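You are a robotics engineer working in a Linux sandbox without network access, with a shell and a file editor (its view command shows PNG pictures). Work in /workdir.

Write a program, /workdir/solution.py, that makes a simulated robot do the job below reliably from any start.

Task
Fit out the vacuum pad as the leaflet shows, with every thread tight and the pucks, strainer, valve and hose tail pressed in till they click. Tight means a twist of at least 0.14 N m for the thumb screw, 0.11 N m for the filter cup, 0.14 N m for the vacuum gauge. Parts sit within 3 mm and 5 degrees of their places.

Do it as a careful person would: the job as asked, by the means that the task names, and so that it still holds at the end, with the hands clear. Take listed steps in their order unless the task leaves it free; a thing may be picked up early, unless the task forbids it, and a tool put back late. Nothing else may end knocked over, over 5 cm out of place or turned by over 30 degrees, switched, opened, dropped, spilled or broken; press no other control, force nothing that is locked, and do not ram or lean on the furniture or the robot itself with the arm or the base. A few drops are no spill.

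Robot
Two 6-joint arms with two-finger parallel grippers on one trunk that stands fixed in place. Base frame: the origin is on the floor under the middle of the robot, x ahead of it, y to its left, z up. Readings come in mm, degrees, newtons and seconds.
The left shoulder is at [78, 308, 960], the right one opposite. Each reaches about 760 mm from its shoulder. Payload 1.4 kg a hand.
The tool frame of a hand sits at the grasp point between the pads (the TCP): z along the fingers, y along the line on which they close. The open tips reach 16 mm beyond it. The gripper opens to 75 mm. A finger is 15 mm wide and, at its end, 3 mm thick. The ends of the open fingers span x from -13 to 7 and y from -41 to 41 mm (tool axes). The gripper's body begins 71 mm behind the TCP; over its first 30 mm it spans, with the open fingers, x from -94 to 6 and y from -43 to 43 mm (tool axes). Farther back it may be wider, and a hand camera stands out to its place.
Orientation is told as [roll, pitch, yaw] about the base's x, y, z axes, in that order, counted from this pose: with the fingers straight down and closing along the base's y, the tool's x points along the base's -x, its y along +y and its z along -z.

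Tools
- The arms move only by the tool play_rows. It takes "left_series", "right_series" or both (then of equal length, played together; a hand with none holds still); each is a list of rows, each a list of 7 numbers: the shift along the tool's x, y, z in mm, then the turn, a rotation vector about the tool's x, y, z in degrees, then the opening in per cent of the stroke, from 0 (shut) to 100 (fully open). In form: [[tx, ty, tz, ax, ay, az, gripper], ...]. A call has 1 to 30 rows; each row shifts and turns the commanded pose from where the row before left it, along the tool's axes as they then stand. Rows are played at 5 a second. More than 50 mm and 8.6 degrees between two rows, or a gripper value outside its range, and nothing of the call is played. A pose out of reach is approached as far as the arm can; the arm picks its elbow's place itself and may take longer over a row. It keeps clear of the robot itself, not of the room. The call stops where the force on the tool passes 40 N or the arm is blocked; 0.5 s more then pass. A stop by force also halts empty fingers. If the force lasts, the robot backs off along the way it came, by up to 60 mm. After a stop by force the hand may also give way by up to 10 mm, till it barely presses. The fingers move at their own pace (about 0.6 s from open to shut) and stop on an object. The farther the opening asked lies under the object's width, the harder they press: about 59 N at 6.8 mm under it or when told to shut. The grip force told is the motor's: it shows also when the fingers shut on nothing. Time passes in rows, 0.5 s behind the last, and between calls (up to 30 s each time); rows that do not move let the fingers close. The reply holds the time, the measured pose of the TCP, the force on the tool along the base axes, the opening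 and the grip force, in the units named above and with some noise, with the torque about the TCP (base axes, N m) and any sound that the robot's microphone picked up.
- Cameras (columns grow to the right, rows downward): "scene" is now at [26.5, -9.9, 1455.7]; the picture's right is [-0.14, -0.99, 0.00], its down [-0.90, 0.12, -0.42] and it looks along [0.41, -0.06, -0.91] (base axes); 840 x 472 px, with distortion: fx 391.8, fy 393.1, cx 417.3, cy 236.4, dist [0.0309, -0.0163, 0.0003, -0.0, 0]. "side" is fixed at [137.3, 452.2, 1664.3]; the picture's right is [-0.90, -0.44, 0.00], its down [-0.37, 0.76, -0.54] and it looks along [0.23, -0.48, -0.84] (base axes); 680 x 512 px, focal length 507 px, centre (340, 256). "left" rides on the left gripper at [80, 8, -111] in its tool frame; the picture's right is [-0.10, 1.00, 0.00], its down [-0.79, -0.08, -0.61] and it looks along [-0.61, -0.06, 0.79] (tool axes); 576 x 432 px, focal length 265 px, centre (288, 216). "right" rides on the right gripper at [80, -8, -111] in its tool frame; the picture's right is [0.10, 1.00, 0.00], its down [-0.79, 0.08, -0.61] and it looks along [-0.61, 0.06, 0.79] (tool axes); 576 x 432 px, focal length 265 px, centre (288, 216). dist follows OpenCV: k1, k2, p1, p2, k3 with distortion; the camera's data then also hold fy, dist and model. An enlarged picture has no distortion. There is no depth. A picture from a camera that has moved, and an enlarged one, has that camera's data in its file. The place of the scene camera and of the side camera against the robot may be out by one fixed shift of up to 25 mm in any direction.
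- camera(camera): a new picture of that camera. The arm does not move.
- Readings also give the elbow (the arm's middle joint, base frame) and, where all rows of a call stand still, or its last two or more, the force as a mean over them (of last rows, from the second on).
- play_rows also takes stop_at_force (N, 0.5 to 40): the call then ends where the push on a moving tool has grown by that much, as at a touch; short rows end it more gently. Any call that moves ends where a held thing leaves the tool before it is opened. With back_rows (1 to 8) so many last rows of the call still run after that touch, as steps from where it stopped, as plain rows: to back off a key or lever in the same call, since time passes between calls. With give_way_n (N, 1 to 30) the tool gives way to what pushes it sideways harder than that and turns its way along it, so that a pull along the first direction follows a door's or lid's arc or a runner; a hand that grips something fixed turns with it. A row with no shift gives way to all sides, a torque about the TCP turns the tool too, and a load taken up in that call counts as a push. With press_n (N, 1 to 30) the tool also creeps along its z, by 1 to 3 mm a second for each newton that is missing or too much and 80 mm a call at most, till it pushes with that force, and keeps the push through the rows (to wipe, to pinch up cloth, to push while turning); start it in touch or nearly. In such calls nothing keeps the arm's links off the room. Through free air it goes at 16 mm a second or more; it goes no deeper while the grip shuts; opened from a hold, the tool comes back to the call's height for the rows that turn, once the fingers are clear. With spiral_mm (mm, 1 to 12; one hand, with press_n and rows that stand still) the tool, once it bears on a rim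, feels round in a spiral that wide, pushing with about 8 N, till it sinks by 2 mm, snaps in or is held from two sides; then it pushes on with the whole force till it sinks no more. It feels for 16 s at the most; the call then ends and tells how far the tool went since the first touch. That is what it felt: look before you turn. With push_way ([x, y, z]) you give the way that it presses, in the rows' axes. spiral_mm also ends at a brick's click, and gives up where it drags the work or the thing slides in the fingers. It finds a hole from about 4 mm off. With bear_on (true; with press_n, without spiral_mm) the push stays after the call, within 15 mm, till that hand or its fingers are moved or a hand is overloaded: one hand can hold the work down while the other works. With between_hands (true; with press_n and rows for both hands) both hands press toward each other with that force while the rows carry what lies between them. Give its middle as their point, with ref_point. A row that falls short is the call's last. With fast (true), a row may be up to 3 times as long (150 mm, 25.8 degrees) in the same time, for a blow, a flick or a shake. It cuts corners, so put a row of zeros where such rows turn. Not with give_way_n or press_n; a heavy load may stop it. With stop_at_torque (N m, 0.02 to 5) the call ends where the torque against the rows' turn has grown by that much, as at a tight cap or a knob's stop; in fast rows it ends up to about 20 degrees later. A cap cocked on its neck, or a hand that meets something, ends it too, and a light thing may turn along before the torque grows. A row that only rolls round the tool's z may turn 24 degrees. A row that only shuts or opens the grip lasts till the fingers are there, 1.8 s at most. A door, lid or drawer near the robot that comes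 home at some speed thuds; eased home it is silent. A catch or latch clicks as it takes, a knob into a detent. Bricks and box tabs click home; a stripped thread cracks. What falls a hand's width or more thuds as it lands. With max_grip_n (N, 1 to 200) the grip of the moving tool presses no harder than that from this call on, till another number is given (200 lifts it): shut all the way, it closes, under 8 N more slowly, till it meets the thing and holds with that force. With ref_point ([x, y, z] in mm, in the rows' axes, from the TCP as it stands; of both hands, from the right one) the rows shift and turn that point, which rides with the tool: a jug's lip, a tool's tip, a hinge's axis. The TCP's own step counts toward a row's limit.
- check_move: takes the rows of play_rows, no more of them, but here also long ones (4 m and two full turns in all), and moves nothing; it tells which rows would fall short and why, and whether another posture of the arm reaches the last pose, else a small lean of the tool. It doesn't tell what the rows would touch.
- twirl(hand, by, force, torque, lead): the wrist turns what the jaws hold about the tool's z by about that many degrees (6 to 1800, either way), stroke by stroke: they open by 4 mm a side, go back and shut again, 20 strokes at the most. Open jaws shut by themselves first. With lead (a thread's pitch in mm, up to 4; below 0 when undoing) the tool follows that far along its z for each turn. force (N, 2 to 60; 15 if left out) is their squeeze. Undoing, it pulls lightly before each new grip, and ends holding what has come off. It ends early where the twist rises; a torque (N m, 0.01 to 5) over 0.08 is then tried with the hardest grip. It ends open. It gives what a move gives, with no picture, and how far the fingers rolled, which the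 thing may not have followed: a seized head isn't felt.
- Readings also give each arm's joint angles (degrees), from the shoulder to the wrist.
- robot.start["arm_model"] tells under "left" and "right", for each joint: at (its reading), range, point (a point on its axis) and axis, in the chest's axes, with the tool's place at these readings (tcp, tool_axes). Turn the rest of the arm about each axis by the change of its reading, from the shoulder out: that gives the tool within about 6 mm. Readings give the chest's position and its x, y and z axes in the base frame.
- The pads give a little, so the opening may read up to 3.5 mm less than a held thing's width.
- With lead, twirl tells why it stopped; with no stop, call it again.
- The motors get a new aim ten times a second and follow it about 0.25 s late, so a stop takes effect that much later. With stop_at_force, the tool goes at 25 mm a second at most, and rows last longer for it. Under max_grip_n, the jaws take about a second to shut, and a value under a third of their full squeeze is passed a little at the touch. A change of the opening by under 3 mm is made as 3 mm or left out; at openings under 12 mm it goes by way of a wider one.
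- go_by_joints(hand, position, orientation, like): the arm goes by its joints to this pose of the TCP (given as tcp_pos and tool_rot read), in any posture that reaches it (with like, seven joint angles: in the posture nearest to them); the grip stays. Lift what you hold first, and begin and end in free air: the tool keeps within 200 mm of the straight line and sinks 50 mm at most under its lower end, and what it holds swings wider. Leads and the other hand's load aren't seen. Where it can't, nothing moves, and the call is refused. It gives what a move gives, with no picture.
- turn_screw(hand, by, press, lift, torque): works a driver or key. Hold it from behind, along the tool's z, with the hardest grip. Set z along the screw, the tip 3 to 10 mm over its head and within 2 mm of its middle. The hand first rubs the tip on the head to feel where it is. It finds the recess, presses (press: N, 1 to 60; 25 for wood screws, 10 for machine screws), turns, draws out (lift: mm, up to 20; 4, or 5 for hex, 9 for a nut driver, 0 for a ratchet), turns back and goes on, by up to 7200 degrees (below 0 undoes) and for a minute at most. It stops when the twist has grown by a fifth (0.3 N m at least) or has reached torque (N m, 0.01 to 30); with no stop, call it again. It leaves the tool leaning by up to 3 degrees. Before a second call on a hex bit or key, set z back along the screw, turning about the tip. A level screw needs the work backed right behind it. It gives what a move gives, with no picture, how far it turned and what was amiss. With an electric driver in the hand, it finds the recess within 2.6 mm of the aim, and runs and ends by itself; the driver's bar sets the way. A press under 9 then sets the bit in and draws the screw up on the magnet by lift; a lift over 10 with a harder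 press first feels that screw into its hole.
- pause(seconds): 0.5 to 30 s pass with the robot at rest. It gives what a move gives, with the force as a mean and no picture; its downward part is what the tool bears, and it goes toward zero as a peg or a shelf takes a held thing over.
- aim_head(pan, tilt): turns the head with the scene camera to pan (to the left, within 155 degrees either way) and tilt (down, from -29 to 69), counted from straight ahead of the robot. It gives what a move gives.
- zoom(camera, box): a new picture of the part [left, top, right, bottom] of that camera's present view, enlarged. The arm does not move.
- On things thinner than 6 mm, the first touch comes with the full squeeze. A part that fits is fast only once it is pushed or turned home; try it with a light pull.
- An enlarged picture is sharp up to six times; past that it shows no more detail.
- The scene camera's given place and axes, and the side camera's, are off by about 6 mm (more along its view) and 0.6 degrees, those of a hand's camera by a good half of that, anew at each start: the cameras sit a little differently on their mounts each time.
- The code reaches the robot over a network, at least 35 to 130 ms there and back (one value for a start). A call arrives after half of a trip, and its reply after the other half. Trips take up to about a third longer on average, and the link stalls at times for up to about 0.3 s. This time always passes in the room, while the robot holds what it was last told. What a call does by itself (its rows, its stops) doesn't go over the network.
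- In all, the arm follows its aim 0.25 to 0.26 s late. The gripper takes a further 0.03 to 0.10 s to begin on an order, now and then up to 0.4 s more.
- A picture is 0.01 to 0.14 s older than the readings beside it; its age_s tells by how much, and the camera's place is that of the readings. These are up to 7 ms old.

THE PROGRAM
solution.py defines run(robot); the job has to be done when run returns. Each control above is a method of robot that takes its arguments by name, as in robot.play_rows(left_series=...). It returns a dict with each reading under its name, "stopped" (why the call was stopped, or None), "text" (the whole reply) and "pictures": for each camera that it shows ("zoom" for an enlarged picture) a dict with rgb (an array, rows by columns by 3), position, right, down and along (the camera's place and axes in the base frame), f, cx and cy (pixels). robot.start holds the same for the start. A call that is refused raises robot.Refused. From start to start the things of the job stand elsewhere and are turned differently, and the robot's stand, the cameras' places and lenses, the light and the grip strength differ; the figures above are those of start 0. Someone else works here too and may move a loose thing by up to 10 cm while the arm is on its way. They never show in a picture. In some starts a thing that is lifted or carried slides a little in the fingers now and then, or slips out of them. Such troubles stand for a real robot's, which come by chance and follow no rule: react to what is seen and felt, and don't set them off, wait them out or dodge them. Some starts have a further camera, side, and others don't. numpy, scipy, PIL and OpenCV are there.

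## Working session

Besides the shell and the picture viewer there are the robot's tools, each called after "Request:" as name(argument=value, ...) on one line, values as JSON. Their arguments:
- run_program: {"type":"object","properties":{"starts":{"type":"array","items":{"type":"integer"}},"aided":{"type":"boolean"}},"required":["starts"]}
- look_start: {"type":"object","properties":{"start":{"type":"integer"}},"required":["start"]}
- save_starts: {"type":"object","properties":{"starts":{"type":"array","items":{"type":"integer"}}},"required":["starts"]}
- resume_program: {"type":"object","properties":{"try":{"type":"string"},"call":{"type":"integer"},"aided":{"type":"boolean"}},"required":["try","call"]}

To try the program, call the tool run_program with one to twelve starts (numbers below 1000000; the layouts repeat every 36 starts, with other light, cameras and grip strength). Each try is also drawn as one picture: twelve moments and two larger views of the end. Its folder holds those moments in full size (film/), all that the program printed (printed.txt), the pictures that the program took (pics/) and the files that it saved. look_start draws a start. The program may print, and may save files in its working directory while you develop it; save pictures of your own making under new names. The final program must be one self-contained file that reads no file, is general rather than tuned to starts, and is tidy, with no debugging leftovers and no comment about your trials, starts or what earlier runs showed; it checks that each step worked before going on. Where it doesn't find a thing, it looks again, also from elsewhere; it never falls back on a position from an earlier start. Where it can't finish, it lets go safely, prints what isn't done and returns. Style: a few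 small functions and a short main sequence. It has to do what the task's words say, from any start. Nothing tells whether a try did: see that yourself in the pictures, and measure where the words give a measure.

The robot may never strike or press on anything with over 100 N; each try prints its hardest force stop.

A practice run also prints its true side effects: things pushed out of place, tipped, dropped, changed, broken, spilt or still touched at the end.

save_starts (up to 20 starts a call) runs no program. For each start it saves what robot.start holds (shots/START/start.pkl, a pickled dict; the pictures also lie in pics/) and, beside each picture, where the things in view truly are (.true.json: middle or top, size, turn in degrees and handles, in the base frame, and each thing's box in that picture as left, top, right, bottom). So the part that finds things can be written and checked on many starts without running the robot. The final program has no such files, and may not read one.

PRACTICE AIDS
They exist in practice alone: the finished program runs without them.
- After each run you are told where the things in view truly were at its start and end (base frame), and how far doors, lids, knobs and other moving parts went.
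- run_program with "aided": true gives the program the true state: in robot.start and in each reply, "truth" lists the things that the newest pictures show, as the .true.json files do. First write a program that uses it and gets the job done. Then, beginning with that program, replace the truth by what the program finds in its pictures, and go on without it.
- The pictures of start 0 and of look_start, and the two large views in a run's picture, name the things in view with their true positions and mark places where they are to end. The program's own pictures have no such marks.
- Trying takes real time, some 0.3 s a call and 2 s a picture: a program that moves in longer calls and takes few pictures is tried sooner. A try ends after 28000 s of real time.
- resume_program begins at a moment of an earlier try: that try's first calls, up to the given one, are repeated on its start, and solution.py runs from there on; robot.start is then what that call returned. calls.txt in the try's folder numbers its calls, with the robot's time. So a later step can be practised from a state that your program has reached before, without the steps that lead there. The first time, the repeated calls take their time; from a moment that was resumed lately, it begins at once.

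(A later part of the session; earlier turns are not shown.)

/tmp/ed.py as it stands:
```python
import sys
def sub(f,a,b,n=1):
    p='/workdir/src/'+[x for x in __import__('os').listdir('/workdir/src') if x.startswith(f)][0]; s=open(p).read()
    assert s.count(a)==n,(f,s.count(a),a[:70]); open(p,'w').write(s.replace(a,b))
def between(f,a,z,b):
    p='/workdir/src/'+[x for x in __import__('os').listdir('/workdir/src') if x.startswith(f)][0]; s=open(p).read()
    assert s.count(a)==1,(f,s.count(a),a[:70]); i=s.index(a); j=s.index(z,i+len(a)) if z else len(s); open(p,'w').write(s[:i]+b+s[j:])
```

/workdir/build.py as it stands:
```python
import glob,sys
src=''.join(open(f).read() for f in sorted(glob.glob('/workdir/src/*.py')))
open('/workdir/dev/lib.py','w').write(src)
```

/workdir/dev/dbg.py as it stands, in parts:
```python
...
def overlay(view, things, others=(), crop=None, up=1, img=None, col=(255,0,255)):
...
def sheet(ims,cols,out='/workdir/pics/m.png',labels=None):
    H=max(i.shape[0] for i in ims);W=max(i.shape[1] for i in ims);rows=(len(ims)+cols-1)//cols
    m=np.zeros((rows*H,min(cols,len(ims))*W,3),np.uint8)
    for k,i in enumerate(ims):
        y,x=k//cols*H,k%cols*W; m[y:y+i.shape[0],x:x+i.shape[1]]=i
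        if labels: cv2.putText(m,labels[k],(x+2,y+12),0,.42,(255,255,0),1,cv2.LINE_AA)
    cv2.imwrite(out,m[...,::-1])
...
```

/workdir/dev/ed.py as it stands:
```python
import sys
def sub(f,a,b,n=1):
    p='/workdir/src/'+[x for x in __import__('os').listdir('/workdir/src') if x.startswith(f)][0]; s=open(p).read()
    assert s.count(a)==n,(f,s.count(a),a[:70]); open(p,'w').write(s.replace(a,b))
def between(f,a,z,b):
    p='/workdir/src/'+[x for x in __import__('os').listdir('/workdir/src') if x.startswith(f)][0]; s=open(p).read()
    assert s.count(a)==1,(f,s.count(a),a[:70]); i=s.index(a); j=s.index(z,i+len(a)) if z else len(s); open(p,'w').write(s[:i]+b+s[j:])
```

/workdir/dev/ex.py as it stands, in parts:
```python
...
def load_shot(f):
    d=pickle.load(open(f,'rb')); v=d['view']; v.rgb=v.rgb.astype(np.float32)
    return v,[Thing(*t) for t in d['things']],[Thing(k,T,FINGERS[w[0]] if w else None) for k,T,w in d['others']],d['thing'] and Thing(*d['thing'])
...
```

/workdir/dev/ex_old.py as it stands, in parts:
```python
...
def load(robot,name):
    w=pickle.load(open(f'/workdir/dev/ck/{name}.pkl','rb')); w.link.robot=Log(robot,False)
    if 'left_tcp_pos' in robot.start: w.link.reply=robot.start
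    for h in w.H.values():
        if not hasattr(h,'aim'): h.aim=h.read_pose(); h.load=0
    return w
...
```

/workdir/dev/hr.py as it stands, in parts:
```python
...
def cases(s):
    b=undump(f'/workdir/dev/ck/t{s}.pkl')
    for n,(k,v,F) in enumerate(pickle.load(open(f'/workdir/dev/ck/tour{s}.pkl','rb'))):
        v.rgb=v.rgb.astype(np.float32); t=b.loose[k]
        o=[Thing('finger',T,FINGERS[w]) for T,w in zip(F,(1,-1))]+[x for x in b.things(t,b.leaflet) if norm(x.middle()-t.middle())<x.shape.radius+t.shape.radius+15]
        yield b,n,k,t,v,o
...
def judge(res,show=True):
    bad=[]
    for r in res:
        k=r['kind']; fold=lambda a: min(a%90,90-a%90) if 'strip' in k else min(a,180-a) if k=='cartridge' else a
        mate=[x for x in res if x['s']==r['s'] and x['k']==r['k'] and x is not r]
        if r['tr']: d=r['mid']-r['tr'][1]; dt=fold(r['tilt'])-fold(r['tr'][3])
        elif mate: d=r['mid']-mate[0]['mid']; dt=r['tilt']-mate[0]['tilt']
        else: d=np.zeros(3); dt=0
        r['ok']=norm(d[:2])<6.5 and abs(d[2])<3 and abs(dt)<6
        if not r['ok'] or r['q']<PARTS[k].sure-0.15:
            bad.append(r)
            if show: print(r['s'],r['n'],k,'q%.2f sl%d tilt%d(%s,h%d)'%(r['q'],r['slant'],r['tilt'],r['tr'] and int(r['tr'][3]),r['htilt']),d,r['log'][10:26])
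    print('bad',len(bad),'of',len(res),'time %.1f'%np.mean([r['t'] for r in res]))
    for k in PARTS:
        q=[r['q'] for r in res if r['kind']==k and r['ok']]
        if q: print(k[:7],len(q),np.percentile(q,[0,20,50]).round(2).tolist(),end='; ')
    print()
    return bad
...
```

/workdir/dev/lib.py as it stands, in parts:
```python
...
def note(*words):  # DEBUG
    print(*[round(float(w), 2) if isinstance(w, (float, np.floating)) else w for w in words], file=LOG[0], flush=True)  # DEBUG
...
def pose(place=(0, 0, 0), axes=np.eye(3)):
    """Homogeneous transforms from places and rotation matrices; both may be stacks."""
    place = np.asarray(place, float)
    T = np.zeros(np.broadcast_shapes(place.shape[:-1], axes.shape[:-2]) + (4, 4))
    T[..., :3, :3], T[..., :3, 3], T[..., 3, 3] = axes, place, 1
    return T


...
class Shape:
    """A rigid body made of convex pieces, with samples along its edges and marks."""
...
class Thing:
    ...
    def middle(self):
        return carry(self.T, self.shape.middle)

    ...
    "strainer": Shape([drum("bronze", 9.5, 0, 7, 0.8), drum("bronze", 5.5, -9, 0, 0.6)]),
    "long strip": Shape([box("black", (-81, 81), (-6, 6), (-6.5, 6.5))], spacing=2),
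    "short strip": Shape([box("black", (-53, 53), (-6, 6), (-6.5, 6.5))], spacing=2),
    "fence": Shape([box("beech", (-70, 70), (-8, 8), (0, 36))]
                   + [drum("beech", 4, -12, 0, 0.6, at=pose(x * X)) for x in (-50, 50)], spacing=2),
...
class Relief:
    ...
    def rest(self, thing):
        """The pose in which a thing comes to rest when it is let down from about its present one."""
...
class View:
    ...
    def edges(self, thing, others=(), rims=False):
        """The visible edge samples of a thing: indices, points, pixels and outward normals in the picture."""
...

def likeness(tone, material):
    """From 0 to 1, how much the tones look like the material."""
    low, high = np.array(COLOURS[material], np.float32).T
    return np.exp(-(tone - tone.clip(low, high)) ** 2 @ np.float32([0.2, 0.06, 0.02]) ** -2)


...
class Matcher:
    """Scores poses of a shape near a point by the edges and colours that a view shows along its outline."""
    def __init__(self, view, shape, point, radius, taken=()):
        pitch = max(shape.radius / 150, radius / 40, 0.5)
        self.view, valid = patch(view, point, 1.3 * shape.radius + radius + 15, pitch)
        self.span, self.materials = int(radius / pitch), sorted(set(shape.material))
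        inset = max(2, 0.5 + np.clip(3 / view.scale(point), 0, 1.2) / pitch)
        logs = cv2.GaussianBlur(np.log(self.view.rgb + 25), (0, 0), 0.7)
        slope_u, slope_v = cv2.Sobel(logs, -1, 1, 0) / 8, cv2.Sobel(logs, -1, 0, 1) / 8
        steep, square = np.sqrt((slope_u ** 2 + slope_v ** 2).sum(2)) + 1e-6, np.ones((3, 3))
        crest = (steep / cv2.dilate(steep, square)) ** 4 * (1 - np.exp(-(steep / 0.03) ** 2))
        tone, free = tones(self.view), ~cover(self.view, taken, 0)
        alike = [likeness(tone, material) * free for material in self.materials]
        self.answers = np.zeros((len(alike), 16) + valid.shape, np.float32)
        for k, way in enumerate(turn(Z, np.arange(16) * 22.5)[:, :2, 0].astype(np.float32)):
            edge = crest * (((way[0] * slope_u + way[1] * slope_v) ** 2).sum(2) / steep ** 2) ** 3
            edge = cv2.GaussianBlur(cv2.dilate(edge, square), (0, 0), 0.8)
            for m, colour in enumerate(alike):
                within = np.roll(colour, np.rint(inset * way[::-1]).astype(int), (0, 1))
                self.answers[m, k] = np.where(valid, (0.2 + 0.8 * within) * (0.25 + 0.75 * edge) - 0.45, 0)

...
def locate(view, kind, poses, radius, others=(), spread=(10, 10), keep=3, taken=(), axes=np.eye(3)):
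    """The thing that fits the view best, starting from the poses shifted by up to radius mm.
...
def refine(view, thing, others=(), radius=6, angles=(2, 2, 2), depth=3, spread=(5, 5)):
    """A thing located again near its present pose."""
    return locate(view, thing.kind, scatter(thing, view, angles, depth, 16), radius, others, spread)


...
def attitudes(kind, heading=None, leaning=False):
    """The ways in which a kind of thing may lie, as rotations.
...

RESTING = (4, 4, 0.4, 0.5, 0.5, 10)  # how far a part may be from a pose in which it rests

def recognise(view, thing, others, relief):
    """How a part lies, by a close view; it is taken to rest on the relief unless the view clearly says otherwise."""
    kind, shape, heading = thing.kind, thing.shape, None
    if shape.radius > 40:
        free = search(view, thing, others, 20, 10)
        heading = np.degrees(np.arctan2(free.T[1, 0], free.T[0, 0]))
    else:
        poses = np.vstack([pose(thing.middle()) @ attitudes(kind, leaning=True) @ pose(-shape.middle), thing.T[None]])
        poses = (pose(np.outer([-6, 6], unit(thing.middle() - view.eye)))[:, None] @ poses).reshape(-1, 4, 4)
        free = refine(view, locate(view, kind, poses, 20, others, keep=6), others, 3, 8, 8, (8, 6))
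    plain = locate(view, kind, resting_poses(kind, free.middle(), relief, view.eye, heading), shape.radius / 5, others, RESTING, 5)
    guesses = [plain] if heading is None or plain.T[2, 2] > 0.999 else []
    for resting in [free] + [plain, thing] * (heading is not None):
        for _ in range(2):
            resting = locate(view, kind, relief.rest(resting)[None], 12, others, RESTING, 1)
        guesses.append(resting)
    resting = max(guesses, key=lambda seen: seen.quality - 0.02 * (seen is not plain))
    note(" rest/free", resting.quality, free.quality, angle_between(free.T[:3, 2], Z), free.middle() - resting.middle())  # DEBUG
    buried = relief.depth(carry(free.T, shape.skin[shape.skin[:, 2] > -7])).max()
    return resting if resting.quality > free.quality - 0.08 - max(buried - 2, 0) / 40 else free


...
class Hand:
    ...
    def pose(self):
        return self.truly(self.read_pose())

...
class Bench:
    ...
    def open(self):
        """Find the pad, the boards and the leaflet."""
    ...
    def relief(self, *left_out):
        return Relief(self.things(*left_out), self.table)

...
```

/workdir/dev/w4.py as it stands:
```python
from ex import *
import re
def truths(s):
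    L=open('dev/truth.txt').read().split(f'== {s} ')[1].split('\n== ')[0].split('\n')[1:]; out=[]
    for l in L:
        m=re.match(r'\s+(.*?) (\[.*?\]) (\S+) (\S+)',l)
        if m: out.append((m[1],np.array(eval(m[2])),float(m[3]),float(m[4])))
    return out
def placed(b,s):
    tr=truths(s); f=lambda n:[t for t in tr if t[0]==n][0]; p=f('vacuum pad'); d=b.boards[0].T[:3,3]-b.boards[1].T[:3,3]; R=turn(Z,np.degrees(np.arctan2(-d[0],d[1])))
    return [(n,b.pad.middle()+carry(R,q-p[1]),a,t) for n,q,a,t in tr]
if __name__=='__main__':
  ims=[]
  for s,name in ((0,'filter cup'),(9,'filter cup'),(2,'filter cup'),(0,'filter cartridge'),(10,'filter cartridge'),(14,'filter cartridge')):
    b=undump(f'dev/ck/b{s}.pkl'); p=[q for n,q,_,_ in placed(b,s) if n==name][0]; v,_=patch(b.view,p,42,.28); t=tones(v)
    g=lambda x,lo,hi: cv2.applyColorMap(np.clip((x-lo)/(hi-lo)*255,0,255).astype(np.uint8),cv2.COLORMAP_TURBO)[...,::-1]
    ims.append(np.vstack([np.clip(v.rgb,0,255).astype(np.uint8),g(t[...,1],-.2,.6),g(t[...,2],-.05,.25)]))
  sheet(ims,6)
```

```bash
cd /workdir/dev && grep -h -i "fence\|strip" ../shots/*/pics/000_scene.true.json 2>/dev/null | head -3; python3 - <<'E'
import json,glob
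f=sorted(glob.glob('/workdir/shots/*/pics/*scene.true.json'))[0]
d=json.load(open(f)); d=d if isinstance(d,list) else d.get('things',d)
for t in d: print(t)
E
cat > q1.py <<'E'
import hr,pickle
from hr import *
ims=[];lab=[]
for s,ns in ((4,(0,1,11,13)),(9,(0,13)),(16,(13,)),(2,(1,))):
  for b,n,k,t,v,o in cases(s):
    if n in ns:
        rel=b.relief(t); r=t
        for _ in range(2): r=locate(v,t.kind,rel.rest(r)[None],12,o,RESTING,1)
        ims.append(overlay(v,[r],o,crop=(r.middle(),r.shape.radius+4),up=470)); lab.append(f'{s}/{n} {r.quality:.2f} z{r.middle()[2]-b.table:.1f}')
sheet(ims,4,labels=lab)
E
OMP_NUM_THREADS=1 python3 q1.py
```

```text
{"time_s": 0.0, "things": [{"name": "vacuum pad", "centre": [489.0, -85.0, 758.0], "size": [270.0, 240.0, 37.0], "yaw": -89.0, "tilt": 0, "foot_top_z": [740.0, 777.0], "box": [363, 118, 512, 234]}, {"name": "long seal strip", "centre": [510.0, 280.0, 764.0], "size": [12.0, 162.0, 13.0], "yaw": -90.0, "tilt": 0, "foot_top_z": [758.0, 771.0], "box": [248, 146, 259, 216]}, {"name": "long seal strip", "centre": [510.0, 236.0, 764.0], "size": [12.0, 162.0, 13.0], "yaw": -90.0, "tilt": 0, "foot_top_z": [758.0, 771.0], "box": [271, 143, 280, 214]}, {"name": "short seal strip", "centre": [510.0, 192.0, 764.0], "size": [12.0, 106.0, 13.0], "yaw": -90.0, "tilt": 0, "foot_top_z": [758.0, 771.0], "box": [294, 152, 302, 199]}, {"name": "short seal strip", "centre": [510.0, 148.0, 764.0], "size": [12.0, 106.0, 13.0], "yaw": -90.0, "tilt": 0, "foot_top_z": [758.0, 771.0], "box": [316, 150, 324, 197]}, {"name": "wooden fence", "centre": [510.0, 100.0, 770.0], "size": [140.0, 16.0, 48.0], "yaw": 0.0, "tilt": 0, "foot_top_z": [746.0, 794.0], "box": [335, 134, 349, 201]}, {"name": "manifold block", "centre": [566.0, -417.0, 778.0], "size": [94.0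, 164.0, 41.0], "yaw": -113.0, "tilt": 0, "foot_top_z": [758.0, 799.0], "box": [557, 87, 603, 156]}, {"name": "filter cartridge", "centre": [479.0, -241.0, 752.0], "size": [18.0, 18.0, 24.0], "yaw": -74.0, "tilt": 0, "foot_top_z": [740.0, 764.0], "box": [502, 161, 513, 174]}, {"name": "thumb screw", "centre": [370.0, -400.0, 767.0], "size": [22.0, 22.0, 46.0], "yaw": -90.0, "tilt": 0, "foot_top_z": [744.0, 790.0], "box": [596, 190, 611, 206]}, {"name": "thumb screw", "centre": [351.0, -518.0, 748.0], "size": [22.0, 22.0, 46.0], "yaw": -82.0, "tilt": 78, "foot_top_z": [730.0, 766.0], "box": [649, 199, 662, 218]}, {"name": "bronze strainer", "centre": [353.0, -214.0, 748.0], "size": [19.0, 19.0, 16.0], "yaw": -6.0, "tilt": 180, "foot_top_z": [740.0, 756.0], "box": [502, 219, 512, 229]}, {"name": "support puck", "centre": [349.0, 369.0, 748.0], "size": [20.0, 20.0, 17.0], "yaw": 54.0, "tilt": 0, "foot_top_z": [740.0, 757.0], "box": [197, 255, 210, 266]}, {"name": "support puck", "centre": [370.0, 215.0, 757.0], "size": [20.0, 20.0, 17.0], "yaw": -90.0, "tilt": 0, "foot_top_z": [749.0, 766.0], "box": [280, 233, 293, 244]}, {"name": "support puck", "centre": [328.0, 183.0, 748.0], "size": [20.0, 20.0, 17.0], "yaw": 171.0, "tilt": 0, "foot_top_z": [740.0, 757.0], "box": [299, 253, 311, 265]}, {"name": "support puck", "centre": [370.0, 115.0, 757.0], "size": [20.0, 20.0, 17.0], "yaw": -90.0, "tilt": 0, "foot_top_z": [749.0, 766.0], "box": [334, 227, 345, 238]}, {"name": "filter cup", "centre": [423.0, -342.0, 778.0], "size": [36.0, 36.0, 40.0], "yaw": 87.0, "tilt": 0, "foot_top_z": [758.0, 798.0], "box": [553, 165, 578, 190]}]}
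{"time_s": 0.0, "things": [{"name": "vacuum pad", "centre": [530.0, 110.0, 758.0], "size": [270.0, 240.0, 37.0], "yaw": -90.0, "tilt": 0, "foot_top_z": [740.0, 777.0], "box": [388, 121, 514, 227]}, {"name": "long seal strip", "centre": [560.0, 480.0, 764.0], "size": [12.0, 162.0, 13.0], "yaw": -90.0, "tilt": 0, "foot_top_z": [758.0, 771.0]}, {"name": "long seal strip", "centre": [560.0, 436.0, 764.0], "size": [12.0, 162.0, 13.0], "yaw": -90.0, "tilt": 0, "foot_top_z": [758.0, 771.0], "box": [332, 124, 349, 146]}, {"name": "short seal strip", "centre": [503.0, 408.0, 764.0], "size": [12.0, 106.0, 13.0], "yaw": -94.0, "tilt": 0, "foot_top_z": [758.0, 771.0], "box": [335, 128, 359, 157]}, {"name": "short seal strip", "centre": [428.0, 266.0, 746.0], "size": [12.0, 106.0, 13.0], "yaw": 92.0, "tilt": 0, "foot_top_z": [740.0, 753.0], "box": [374, 166, 393, 201]}, {"name": "wooden fence", "centre": [560.0, 300.0, 770.0], "size": [140.0, 16.0, 48.0], "yaw": 0.0, "tilt": 0, "foot_top_z": [746.0, 794.0], "box": [378, 111, 405, 159]}, {"name": "manifold block", "centre": [560.0, -211.0, 778.0], "size": [94.0, 164.0, 41.0], "yaw": -90.0, "tilt": 0, "foot_top_z": [758.0, 799.0], "box": [558, 167, 599, 230]}, {"name": "filter cartridge", "centre": [453.0, -142.0, 770.0], "size": [18.0, 18.0, 24.0], "yaw": 97.0, "tilt": 0, "foot_top_z": [758.0, 782.0], "box": [535, 219, 546, 230]}, {"name": "thumb screw", "centre": [420.0, -200.0, 767.0], "size": [22.0, 22.0, 46.0], "yaw": -90.0, "tilt": 0, "foot_top_z": [744.0, 790.0], "box": [557, 237, 570, 249]}, {"name": "thumb screw", "centre": [505.0, -321.0, 748.0], "size": [22.0, 22.0, 46.0], "yaw": -82.0, "tilt": 78, "foot_top_z": [730.0, 766.0], "box": [604, 231, 621, 243]}, {"name": "bronze strainer", "centre": [420.0, -145.0, 758.0], "size":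 [19.0, 19.0, 16.0], "yaw": -90.0, "tilt": 0, "foot_top_z": [750.0, 766.0], "box": [533, 234, 542, 241]}, {"name": "support puck", "centre": [397.0, 529.0, 748.0], "size": [20.0, 20.0, 17.0], "yaw": -126.0, "tilt": 0, "foot_top_z": [740.0, 757.0], "box": [286, 155, 295, 162]}, {"name": "support puck", "centre": [420.0, 465.0, 757.0], "size": [20.0, 20.0, 17.0], "yaw": -179.0, "tilt": 0, "foot_top_z": [749.0, 766.0], "box": [310, 154, 318, 161]}, {"name": "support puck", "centre": [353.0, 455.0, 748.0], "size": [20.0, 20.0, 17.0], "yaw": 41.0, "tilt": 180, "foot_top_z": [740.0, 757.0], "box": [302, 178, 311, 186]}, {"name": "support puck", "centre": [569.0, 533.0, 748.0], "size": [20.0, 20.0, 17.0], "yaw": 101.0, "tilt": 180, "foot_top_z": [740.0, 757.0]}, {"name": "filter cup", "centre": [542.0, -112.0, 778.0], "size": [36.0, 36.0, 40.0], "yaw": 75.0, "tilt": 0, "foot_top_z": [758.0, 798.0], "box": [529, 180, 548, 199]}]}
{"time_s": 0.0, "things": [{"name": "vacuum pad", "centre": [553.0, -81.0, 758.0], "size": [270.0, 240.0, 37.0], "yaw": 176.0, "tilt": 0, "foot_top_z": [740.0, 777.0], "box": [342, 177, 445, 275]}, {"name": "long seal strip", "centre": [560.0, 280.0, 764.0], "size": [12.0, 162.0, 13.0], "yaw": -90.0, "tilt": 0, "foot_top_z": [758.0, 771.0]}, {"name": "long seal strip", "centre": [540.0, 318.0, 746.0], "size": [12.0, 162.0, 13.0], "yaw": 88.0, "tilt": 0, "foot_top_z": [740.0, 753.0], "box": [227, 232, 236, 291]}, {"name": "short seal strip", "centre": [560.0, 192.0, 764.0], "size": [12.0, 106.0, 13.0], "yaw": -90.0, "tilt": 0, "foot_top_z": [758.0, 771.0]}, {"name": "short seal strip", "centre": [560.0, 148.0, 764.0], "size": [12.0, 106.0, 13.0], "yaw": -90.0, "tilt": 0, "foot_top_z": [758.0, 771.0], "box": [299, 237, 305, 254]}, {"name": "wooden fence",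 "centre": [560.0, 100.0, 770.0], "size": [140.0, 16.0, 48.0], "yaw": 0.0, "tilt": 0, "foot_top_z": [746.0, 794.0], "box": [312, 203, 327, 256]}, {"name": "manifold block", "centre": [581.0, -496.0, 776.0], "size": [94.0, 164.0, 41.0], "yaw": 57.0, "tilt": 16, "foot_top_z": [733.0, 819.0], "box": [511, 159, 545, 205]}, {"name": "filter cartridge", "centre": [573.0, -343.0, 770.0], "size": [18.0, 18.0, 24.0], "yaw": -116.0, "tilt": 0, "foot_top_z": [758.0, 782.0], "box": [477, 187, 484, 197]}, {"name": "thumb screw", "centre": [420.0, -400.0, 767.0], "size": [22.0, 22.0, 46.0], "yaw": -90.0, "tilt": 0, "foot_top_z": [744.0, 790.0], "box": [519, 226, 530, 238]}, {"name": "thumb screw", "centre": [418.0, -508.0, 748.0], "size": [22.0, 22.0, 46.0], "yaw": -175.0, "tilt": 78, "foot_top_z": [730.0, 766.0], "box": [556, 220, 566, 237]}, {"name": "bronze strainer", "centre": [421.0, -216.0, 748.0], "size": [19.0, 19.0, 16.0], "yaw": -49.0, "tilt": 180, "foot_top_z": [740.0, 756.0], "box": [449, 250, 457, 258]}, {"name": "support puck", "centre": [498.0, 355.0, 748.0], "size": [20.0, 20.0, 17.0], "yaw": 132.0, "tilt": 0, "foot_top_z": [740.0, 757.0], "box": [210, 273, 220, 282]}, {"name": "support puck", "centre": [416.0, 351.0, 748.0], "size": [20.0, 20.0, 17.0], "yaw": -141.0, "tilt": 0, "foot_top_z": [740.0, 757.0], "box": [209, 304, 220, 314]}, {"name": "support puck", "centre": [379.0, 195.0, 750.0], "size": [20.0, 20.0, 17.0], "yaw": 109.0, "tilt": 90, "foot_top_z": [738.0, 762.0], "box": [282, 305, 293, 314]}, {"name": "support puck", "centre": [354.0, 87.0, 748.0], "size": [20.0, 20.0, 17.0], "yaw": 156.0, "tilt": 180, "foot_top_z": [740.0, 757.0], "box": [331, 303, 341, 312]}, {"name": "filter cup", "centre": [557.0, -292.0, 778.0], "size": [36.0, 36.0, 40.0], "yaw": 10.0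, "tilt": 0, "foot_top_z": [758.0, 798.0], "box": [458, 190, 473, 208]}]}
{'name': 'vacuum pad', 'centre': [489.0, -85.0, 758.0], 'size': [270.0, 240.0, 37.0], 'yaw': -89.0, 'tilt': 0, 'foot_top_z': [740.0, 777.0], 'box': [363, 118, 512, 234]}
{'name': 'long seal strip', 'centre': [510.0, 280.0, 764.0], 'size': [12.0, 162.0, 13.0], 'yaw': -90.0, 'tilt': 0, 'foot_top_z': [758.0, 771.0], 'box': [248, 146, 259, 216]}
{'name': 'long seal strip', 'centre': [510.0, 236.0, 764.0], 'size': [12.0, 162.0, 13.0], 'yaw': -90.0, 'tilt': 0, 'foot_top_z': [758.0, 771.0], 'box': [271, 143, 280, 214]}
{'name': 'short seal strip', 'centre': [510.0, 192.0, 764.0], 'size': [12.0, 106.0, 13.0], 'yaw': -90.0, 'tilt': 0, 'foot_top_z': [758.0, 771.0], 'box': [294, 152, 302, 199]}
{'name': 'short seal strip', 'centre': [510.0, 148.0, 764.0], 'size': [12.0, 106.0, 13.0], 'yaw': -90.0, 'tilt': 0, 'foot_top_z': [758.0, 771.0], 'box': [316, 150, 324, 197]}
{'name': 'wooden fence', 'centre': [510.0, 100.0, 770.0], 'size': [140.0, 16.0, 48.0], 'yaw': 0.0, 'tilt': 0, 'foot_top_z': [746.0, 794.0], 'box': [335, 134, 349, 201]}
{'name': 'manifold block', 'centre': [566.0, -417.0, 778.0], 'size': [94.0, 164.0, 41.0], 'yaw': -113.0, 'tilt': 0, 'foot_top_z': [758.0, 799.0], 'box': [557, 87, 603, 156]}
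{'name': 'filter cartridge', 'centre': [479.0, -241.0, 752.0], 'size': [18.0, 18.0, 24.0], 'yaw': -74.0, 'tilt': 0, 'foot_top_z': [740.0, 764.0], 'box': [502, 161, 513, 174]}
{'name': 'thumb screw', 'centre': [370.0, -400.0, 767.0], 'size': [22.0, 22.0, 46.0], 'yaw': -90.0, 'tilt': 0, 'foot_top_z': [744.0, 790.0], 'box': [596, 190, 611, 206]}
{'name': 'thumb screw', 'centre': [351.0, -518.0, 748.0], 'size': [22.0, 22.0, 46.0], 'yaw': -82.0, 'tilt': 78, 'foot_top_z': [730.0, 766.0], 'box': [649, 199, 662, 218]}
{'name': 'bronze strainer', 'centre': [353.0, -214.0, 748.0], 'size': [19.0, 19.0, 16.0], 'yaw': -6.0, 'tilt': 180, 'foot_top_z': [740.0, 756.0], 'box': [502, 219, 512, 229]}
{'name': 'support puck', 'centre': [349.0, 369.0, 748.0], 'size': [20.0, 20.0, 17.0], 'yaw': 54.0, 'tilt': 0, 'foot_top_z': [740.0, 757.0], 'box': [197, 255, 210, 266]}
{'name': 'support puck', 'centre': [370.0, 215.0, 757.0], 'size': [20.0, 20.0, 17.0], 'yaw': -90.0, 'tilt': 0, 'foot_top_z': [749.0, 766.0], 'box': [280, 233, 293, 244]}
{'name': 'support puck', 'centre': [328.0, 183.0, 748.0], 'size': [20.0, 20.0, 17.0], 'yaw': 171.0, 'tilt': 0, 'foot_top_z': [740.0, 757.0], 'box': [299, 253, 311, 265]}
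{'name': 'support puck', 'centre': [370.0, 115.0, 757.0], 'size': [20.0, 20.0, 17.0], 'yaw': -90.0, 'tilt': 0, 'foot_top_z': [749.0, 766.0], 'box': [334, 227, 345, 238]}
{'name': 'filter cup', 'centre': [423.0, -342.0, 778.0], 'size': [36.0, 36.0, 40.0], 'yaw': 87.0, 'tilt': 0, 'foot_top_z': [758.0, 798.0], 'box': [553, 165, 578, 190]}
```

View /workdir/pics/m.png

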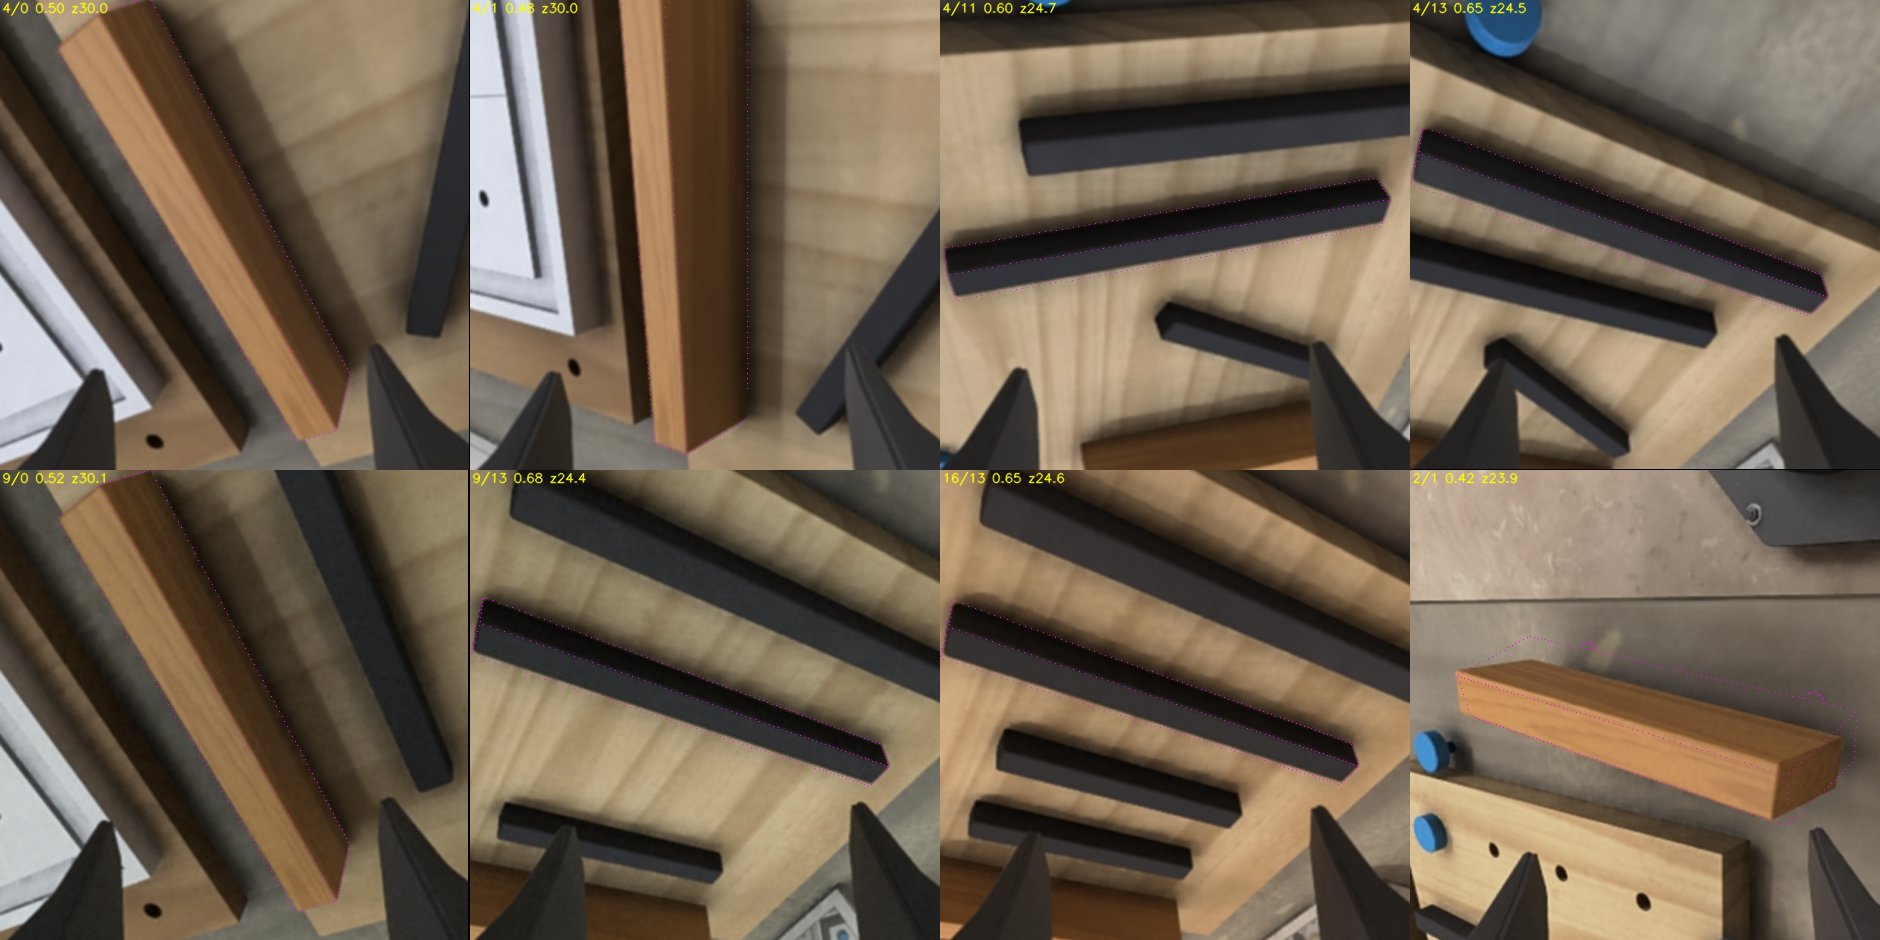

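```bash
cd /workdir/dev && cat > q3.py <<'E'
import hr,pickle
from hr import *
hr.KINDS=[]
C=[c for s in (2,4,9,16,22,3) for c in cases(s) if c[3].kind in('fence','long strip') and c[3].T[2,2]>.99]
def ev(kind,shape):
    SHAPES[kind]=shape; out=[]
    for b,n,k,t,v,o in C:
        if t.kind!=kind: continue
        t=Thing(kind,t.T); r=refine(v,t,o,12,(0,0,2),5,(5,5,4,.7,.7,3)); out.append((r.quality,(r.middle()-t.middle())[2]))
    return np.array(out)
for W,H in ((16,36),(16,33),(16,30),(16,27),(15,36),(15,30)):
    a=ev('fence',Shape([box("beech", (-70, 70), (-W/2, W/2), (36-H, 36))],spacing=2)); print('fence',W,H,a[:,0].mean().round(3),np.median(a[:,1]).round(1),(a[:,0]*100).round().astype(int),flush=True)
for W,H in ((12,13),(12,12),(12,11),(11,13),(11,12)):
    a=ev('long strip',Shape([box("black", (-81, 81), (-W/2, W/2), (6.5-H, 6.5))],spacing=2)); print('strip',W,H,a[:,0].mean().round(3),np.median(a[:,1]).round(1),(a[:,0]*100).round().astype(int),flush=True)
E
OMP_NUM_THREADS=1 python3 q3.py
```

```text
fence 16 36 0.639 -1.0 [78 80 67 49 54 67 52 55 58 60 67 81]
fence 16 33 0.66 -0.7 [77 79 63 52 65 70 58 56 59 69 67 78]
fence 16 30 0.635 -0.4 [74 77 57 54 61 74 56 56 58 63 48 83]
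fence 16 27 0.643 -1.0 [74 77 64 50 68 76 54 46 59 60 57 84]
fence 15 36 0.668 0.3 [76 71 75 47 63 70 63 57 50 75 69 87]
fence 15 30 0.642 0.2 [71 70 62 47 65 74 62 53 56 73 52 84]
strip 12 13 0.768 0.6 [88 90 77 55 67 59 70 65 83 66 80 69 81 67 78 65 87 87 83 87 80 84 88 85]
strip 12 12 0.843 0.0 [89 92 78 56 84 79 85 85 85 83 84 88 83 83 85 89 89 90 85 86 82 88 88 88]
strip 12 11 0.856 -0.0 [89 92 78 57 85 84 86 87 86 85 86 90 84 80 88 89 89 91 87 88 83 90 89 89]
strip 11 13 0.845 0.7 [89 92 74 57 81 79 88 86 88 83 86 88 91 86 89 88 87 88 83 90 83 83 80 87]
strip 11 12 0.858 0.6 [88 93 75 58 85 84 88 85 88 86 89 91 87 88 91 90 89 91 83 90 83 89 79 89]
```

```bash
cd /workdir/dev && cat > p1.py <<'E'
from ed import *
sub('b_','(-81, 81), (-6, 6), (-6.5, 6.5)','(-81, 81), (-5.7, 5.7), (-6.1, 6.1)')
sub('b_','(-53, 53), (-6, 6), (-6.5, 6.5)','(-53, 53), (-5.7, 5.7), (-6.1, 6.1)')
sub('b_','(-70, 70), (-8, 8), (0, 36)','(-70, 70), (-7.6, 7.6), (0, 35.6)')
sub('d_','RESTING = (4, 4, 0.4, 0.5, 0.5, 10)','RESTING = (4, 4, 0.8, 0.6, 0.6, 10)')
between('d_','    guesses = [plain] if heading','    note(" rest/free"','''    guesses = [] if shape.radius > 40 else [plain]
    for resting in [free] if guesses else [free, plain, thing]:
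        for radius in 12, 4:
            resting = refine(view, Thing(kind, relief.rest(resting)), others, radius, (0, 0, 2), 1.5, RESTING)
        guesses.append(resting)
    resting = max(guesses, key=lambda seen: seen.quality + 0.06 * (seen is plain))
''')
sub('d_','return resting if resting.quality > free.quality - 0.08 - max(buried - 2, 0) / 40 else free','return resting if resting.quality > free.quality - 0.12 - max(buried - 2, 0) / 40 else free')
E
python3 p1.py && cd .. && python3 build.py && sed -i "s/norm(d\[:2\])<6.5/norm(d[:2])<9/" dev/hr.py && time OMP_NUM_THREADS=1 python3 dev/hr.py fence long_strip short_strip puck
```

```text
2 5 puck q0.75 sl45 tilt50(4,h0) [ 1.5 -0.9  1.8]  0.75 0.86 9.42 
2 12 long strip q0.76 sl27 tilt0(34,h1) [  3.    9.4 -12.3]  0.76 0.76 10.41
3 0 fence q0.46 sl26 tilt0(0,h0) [-1.2 -0.8 -0.8]  0.46 0.78 14.05
4 1 fence q0.52 sl41 tilt0(0,h0) [-1.3  0.9 -0.4]  0.52 0.6 2.64 [
4 15 short strip q0.77 sl43 tilt15(18,h14) [-6.1  4.6 -3.4]  0.77 0.85 19.39
6 0 fence q0.53 sl27 tilt90(0,h0) [  4.2 -14.2  -3.8]  0.53 0.79 20.55
6 4 puck q0.74 sl24 tilt6(0,h0) [-5.1  4.1  2.2]  0.59 0.74 6.87 
9 2 puck q0.73 sl24 tilt0(4,h0) [-0.7 -6.8 -9. ]  0.73 0.81 2.41 
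9 3 puck q0.71 sl39 tilt0(4,h0) [ 2.1 -8.9 -9. ]  0.71 0.81 2.56 
10 1 fence q0.52 sl42 tilt40(0,h1) [-3.5  4.   6.4]  0.52 0.59 12.96
22 2 puck q0.85 sl25 tilt6(0,h0) [5.2 5.4 0.5]  0.85 0.85 6.69 
22 14 short strip q0.87 sl24 tilt14(16,h15) [ 7.2  3.5 -3.9]  0.87 0.89 16.44
22 15 short strip q0.85 sl42 tilt13(16,h15) [ 7.5  6.1 -4.2]  0.85 0.88 15.46
bad 13 of 180 time 1.7
fence 18 [0.46, 0.63, 0.76]; puck 75 [0.66, 0.75, 0.79]; long st 39 [0.67, 0.85, 0.88]; short s 37 [0.8, 0.84, 0.87]; 
real	2m46.201s
user	5m11.531s
sys	0m2.712s
```

```bash
cd /workdir/dev && cat > q1.py <<'E'
import hr,pickle
from hr import *
ims=[];lab=[]
for s,ns in ((3,(0,)),(4,(1,)),(6,(0,)),(10,(1,))):
  for b,n,k,t,v,o in cases(s):
    if n in ns:
        rel=b.relief(t); r=t
        for rad in 12,4: r=refine(v,Thing(t.kind,rel.rest(r)),o,rad,(0,0,2),1.5,RESTING)
        m=Matcher(v,r.shape,r.middle(),4); idx,_,px,nr,w=m.view.edges(r,o,True); way=np.rint(np.arctan2(nr[:,1],nr[:,0])/np.pi*8).astype(int)%16
        im=cv2.resize(np.clip(m.view.rgb,0,255).astype(np.uint8),None,fx=1.5,fy=1.5)
        for p,k in zip(px,way):
            a=m.answers[0,k,int(round(p[1])),int(round(p[0]))]+.45; cv2.circle(im,(int(p[0]*1.5),int(p[1]*1.5)),1,(int(255*(1-a)),int(255*a),60),-1)
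        c=im.shape[0]//2; ims.append(im[c-235:c+235,c-235:c+235]); lab.append(f'{s}/{n} {r.quality:.2f} z{r.middle()[2]-b.table:.1f}')
sheet(ims,4,labels=lab)
E
OMP_NUM_THREADS=1 python3 q1.py
```

```text
(no output)
```

View /workdir/pics/m.png

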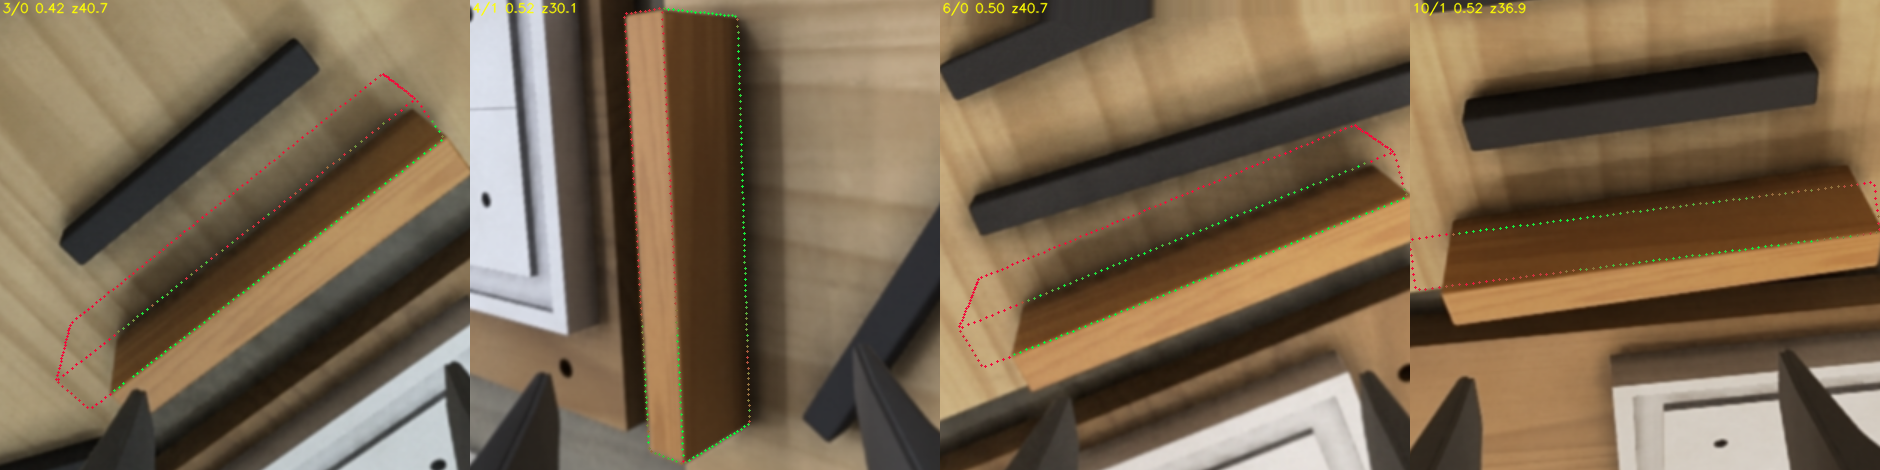

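```bash
cd /workdir/dev && cat > p1.py <<'E'
from ed import *
sub('c_','''def likeness(tone, material):
    """From 0 to 1, how much the tones look like the material."""''','''def likeness(tone, material, close=False):
    """From 0 to 1, how much the tones look like the material; from close by, gloss and shade tell more."""''')
sub('c_','np.float32([0.2, 0.06, 0.02]) ** -2','np.float32([0.4, 0.18, 0.03] if close else [0.2, 0.06, 0.02]) ** -2')
sub('c_','likeness(tone, material) * free','likeness(tone, material, norm(point - view.eye) < 400) * free')
between('d_','    guesses = [] if shape.radius','    for resting in','''    guesses = []
    if shape.radius < 40:
        guesses = [plain, locate(view, kind, pose(free.middle()) @ attitudes(kind) @ pose(-shape.middle), 3, others, (4, 4, 4, 1, 1, 8))]
''')
sub('d_','0.06 * (seen is plain)','0.04 * (seen is plain)')
E
python3 p1.py && cd .. && python3 build.py && time OMP_NUM_THREADS=1 python3 dev/hr.py
```

```text
1 30 hose tail q0.69 sl24 tilt89(None,h90) [-3.5  0.9 -4.2]  0.69 0.68 93.33
1 31 hose tail q0.63 sl41 tilt89(None,h90) [ 3.5 -0.9  4.2]  0.63 0.64 87.49
1 34 cup q0.46 sl32 tilt90(0,h0) [13.5 21.8 -2.5]  0.46 0.51 88.2 
1 35 cup q0.43 sl44 tilt90(0,h0) [11.   9.  -2.5]  0.43 0.52 39.47
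2 4 puck q0.83 sl27 tilt14(4,h0) [ 1.   1.9 -0.5]  0.83 0.84 11.54
2 5 puck q0.75 sl45 tilt50(4,h0) [ 1.5 -0.9  1.8]  0.75 0.87 9.42 
2 6 puck q0.86 sl27 tilt6(0,h0) [1.5 0.3 1.4]  0.86 0.87 6.14 
2 12 long strip q0.77 sl27 tilt0(34,h1) [  2.2   9.3 -11.3]  0.77 0.76 14.25
2 13 long strip q0.83 sl44 tilt38(34,h1) [ 4.3 -0.9 -3.3]  0.83 0.73 8.13 
4 3 puck q0.81 sl44 tilt6(0,h0) [ 0.4 -0.6 -0.5]  0.81 0.81 6.64 
4 15 short strip q0.80 sl43 tilt15(18,h14) [-6.1  4.7 -3.4]  0.8 0.85 19.38 
10 6 puck q0.84 sl26 tilt6(0,h0) [1.1 2.4 1.3]  0.84 0.85 6.27 
10 8 puck q0.85 sl26 tilt89(90,h89) [-0.1 -4.  -4.8]  0.85 0.84 87.38
10 30 hose tail q0.69 sl25 tilt98(None,h1) [-0.8  1.1 -0.9]  0.69 0.68 98.46
10 31 hose tail q0.67 sl39 tilt90(None,h1) [ 0.8 -1.1  0.9]  0.67 0.5 35.35 
16 6 puck q0.87 sl26 tilt8(0,h0) [-1.8  1.9  1.5]  0.87 0.86 8.8 [
22 2 puck q0.86 sl25 tilt6(0,h0) [5.4 5.3 1.1]  0.86 0.86 6.81 
22 15 short strip q0.85 sl42 tilt13(16,h15) [ 7.5  6.1 -4.2]  0.85 0.88 15.46
23 32 cartridge q0.36 sl28 tilt89(0,h0) [ 5.9 15.4 -3.5]  0.36 0.42 67.96
23 33 cartridge q0.52 sl49 tilt90(0,h0) [46.3 12.5 -8.1]  0.52 0.58 43.35
bad 20 of 360 time 1.7
manifol 20 [0.68, 0.74, 0.8]; fence 20 [0.75, 0.82, 0.84]; puck 72 [0.68, 0.77, 0.81]; valve 20 [0.75, 0.77, 0.79]; long st 38 [0.78, 0.85, 0.88]; short s 38 [0.8, 0.85, 0.88]; gauge 20 [0.54, 0.61, 0.64]; screw 40 [0.6, 0.72, 0.76]; straine 20 [0.75, 0.81, 0.84]; hose ta 16 [0.63, 0.66, 0.69]; cartrid 18 [0.67, 0.79, 0.81]; cup 18 [0.67, 0.7, 0.74]; 
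real	5m21.870s
user	10m21.218s
sys	0m3.832s
```

```bash
cd /workdir && cat > dev/p1.py <<'E'
from ed import *
sub('d_','free.quality - 0.12 -','free.quality - 0.09 -')
E
(cd dev && python3 p1.py) && python3 build.py; ls runs | tail -8; grep -h "stroke\|TROUBLE\|=====" runs/039_start8/log.txt | cut -c1-190 | head -40; cat > dev/q4.py <<'E'
from ex import *
import glob
ims=[];lab=[]
for f in sorted(glob.glob('/workdir/runs/039*/sh/*lost_work.pkl')):
    v,th,o,_=load_shot(f); ims.append(overlay(v,th,o,up=.8)); lab.append(f[19:-14])
sheet(ims[:8],4,labels=lab[:8]); print(lab)
E
OMP_NUM_THREADS=1 python3 dev/q4.py
```

```text
040_start16
040_start2
040_start22
040_start23
040_start3
040_start4
040_start6
040_start9
===== 0 manifold 128.2
===== 13 cartridge 170.4
===== 14 cup 248.6
strokes right 21
  stroke 305.0 35.3 [   2.     0.6    0.7   -0.9    0.2 -160.4] 0.07 
  stroke 314.7 35.3 [   2.     0.3    1.5   -0.8   -0.  -160.4] 0.06 
  stroke 323.5 35.0 [   1.2    0.4    1.6   -0.8   -0.  -160.5] 0.03 
  stroke 332.2 35.3 [   0.9    0.1    2.1   -0.5   -0.4 -160.4] 0.03 
  stroke 341.5 35.0 [  -0.6    0.9    8.5   -0.5   -0.4 -160.5] 0.07 
  stroke 352.0 34.2 [   9.9   14.4    5.    -4.4   -4.1 -160.7] 0.16 
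  stroke 359.4 18.2 [-2.2 -5.2  3.2  0.7 -0.9 46.4] 0.01 stopped in row 4 (right hand): the held thing left the tool; the commanded pose is now the measured one
TROUBLE stopped in row 1 (right hand): the held thing left the tool; the commanded pose is now the measured one 363.8
TROUBLE the manifold is not where it was 379.5
===== 15 gauge 379.5
TROUBLE the gauge is not where it was 397.8
TROUBLE the manifold is not where it was 428.5
['tart17/sh/028', 'tart17/sh/047', 'tart5/sh/070', 'tart5/sh/075', 'tart8/sh/021', 'tart8/sh/028']
```

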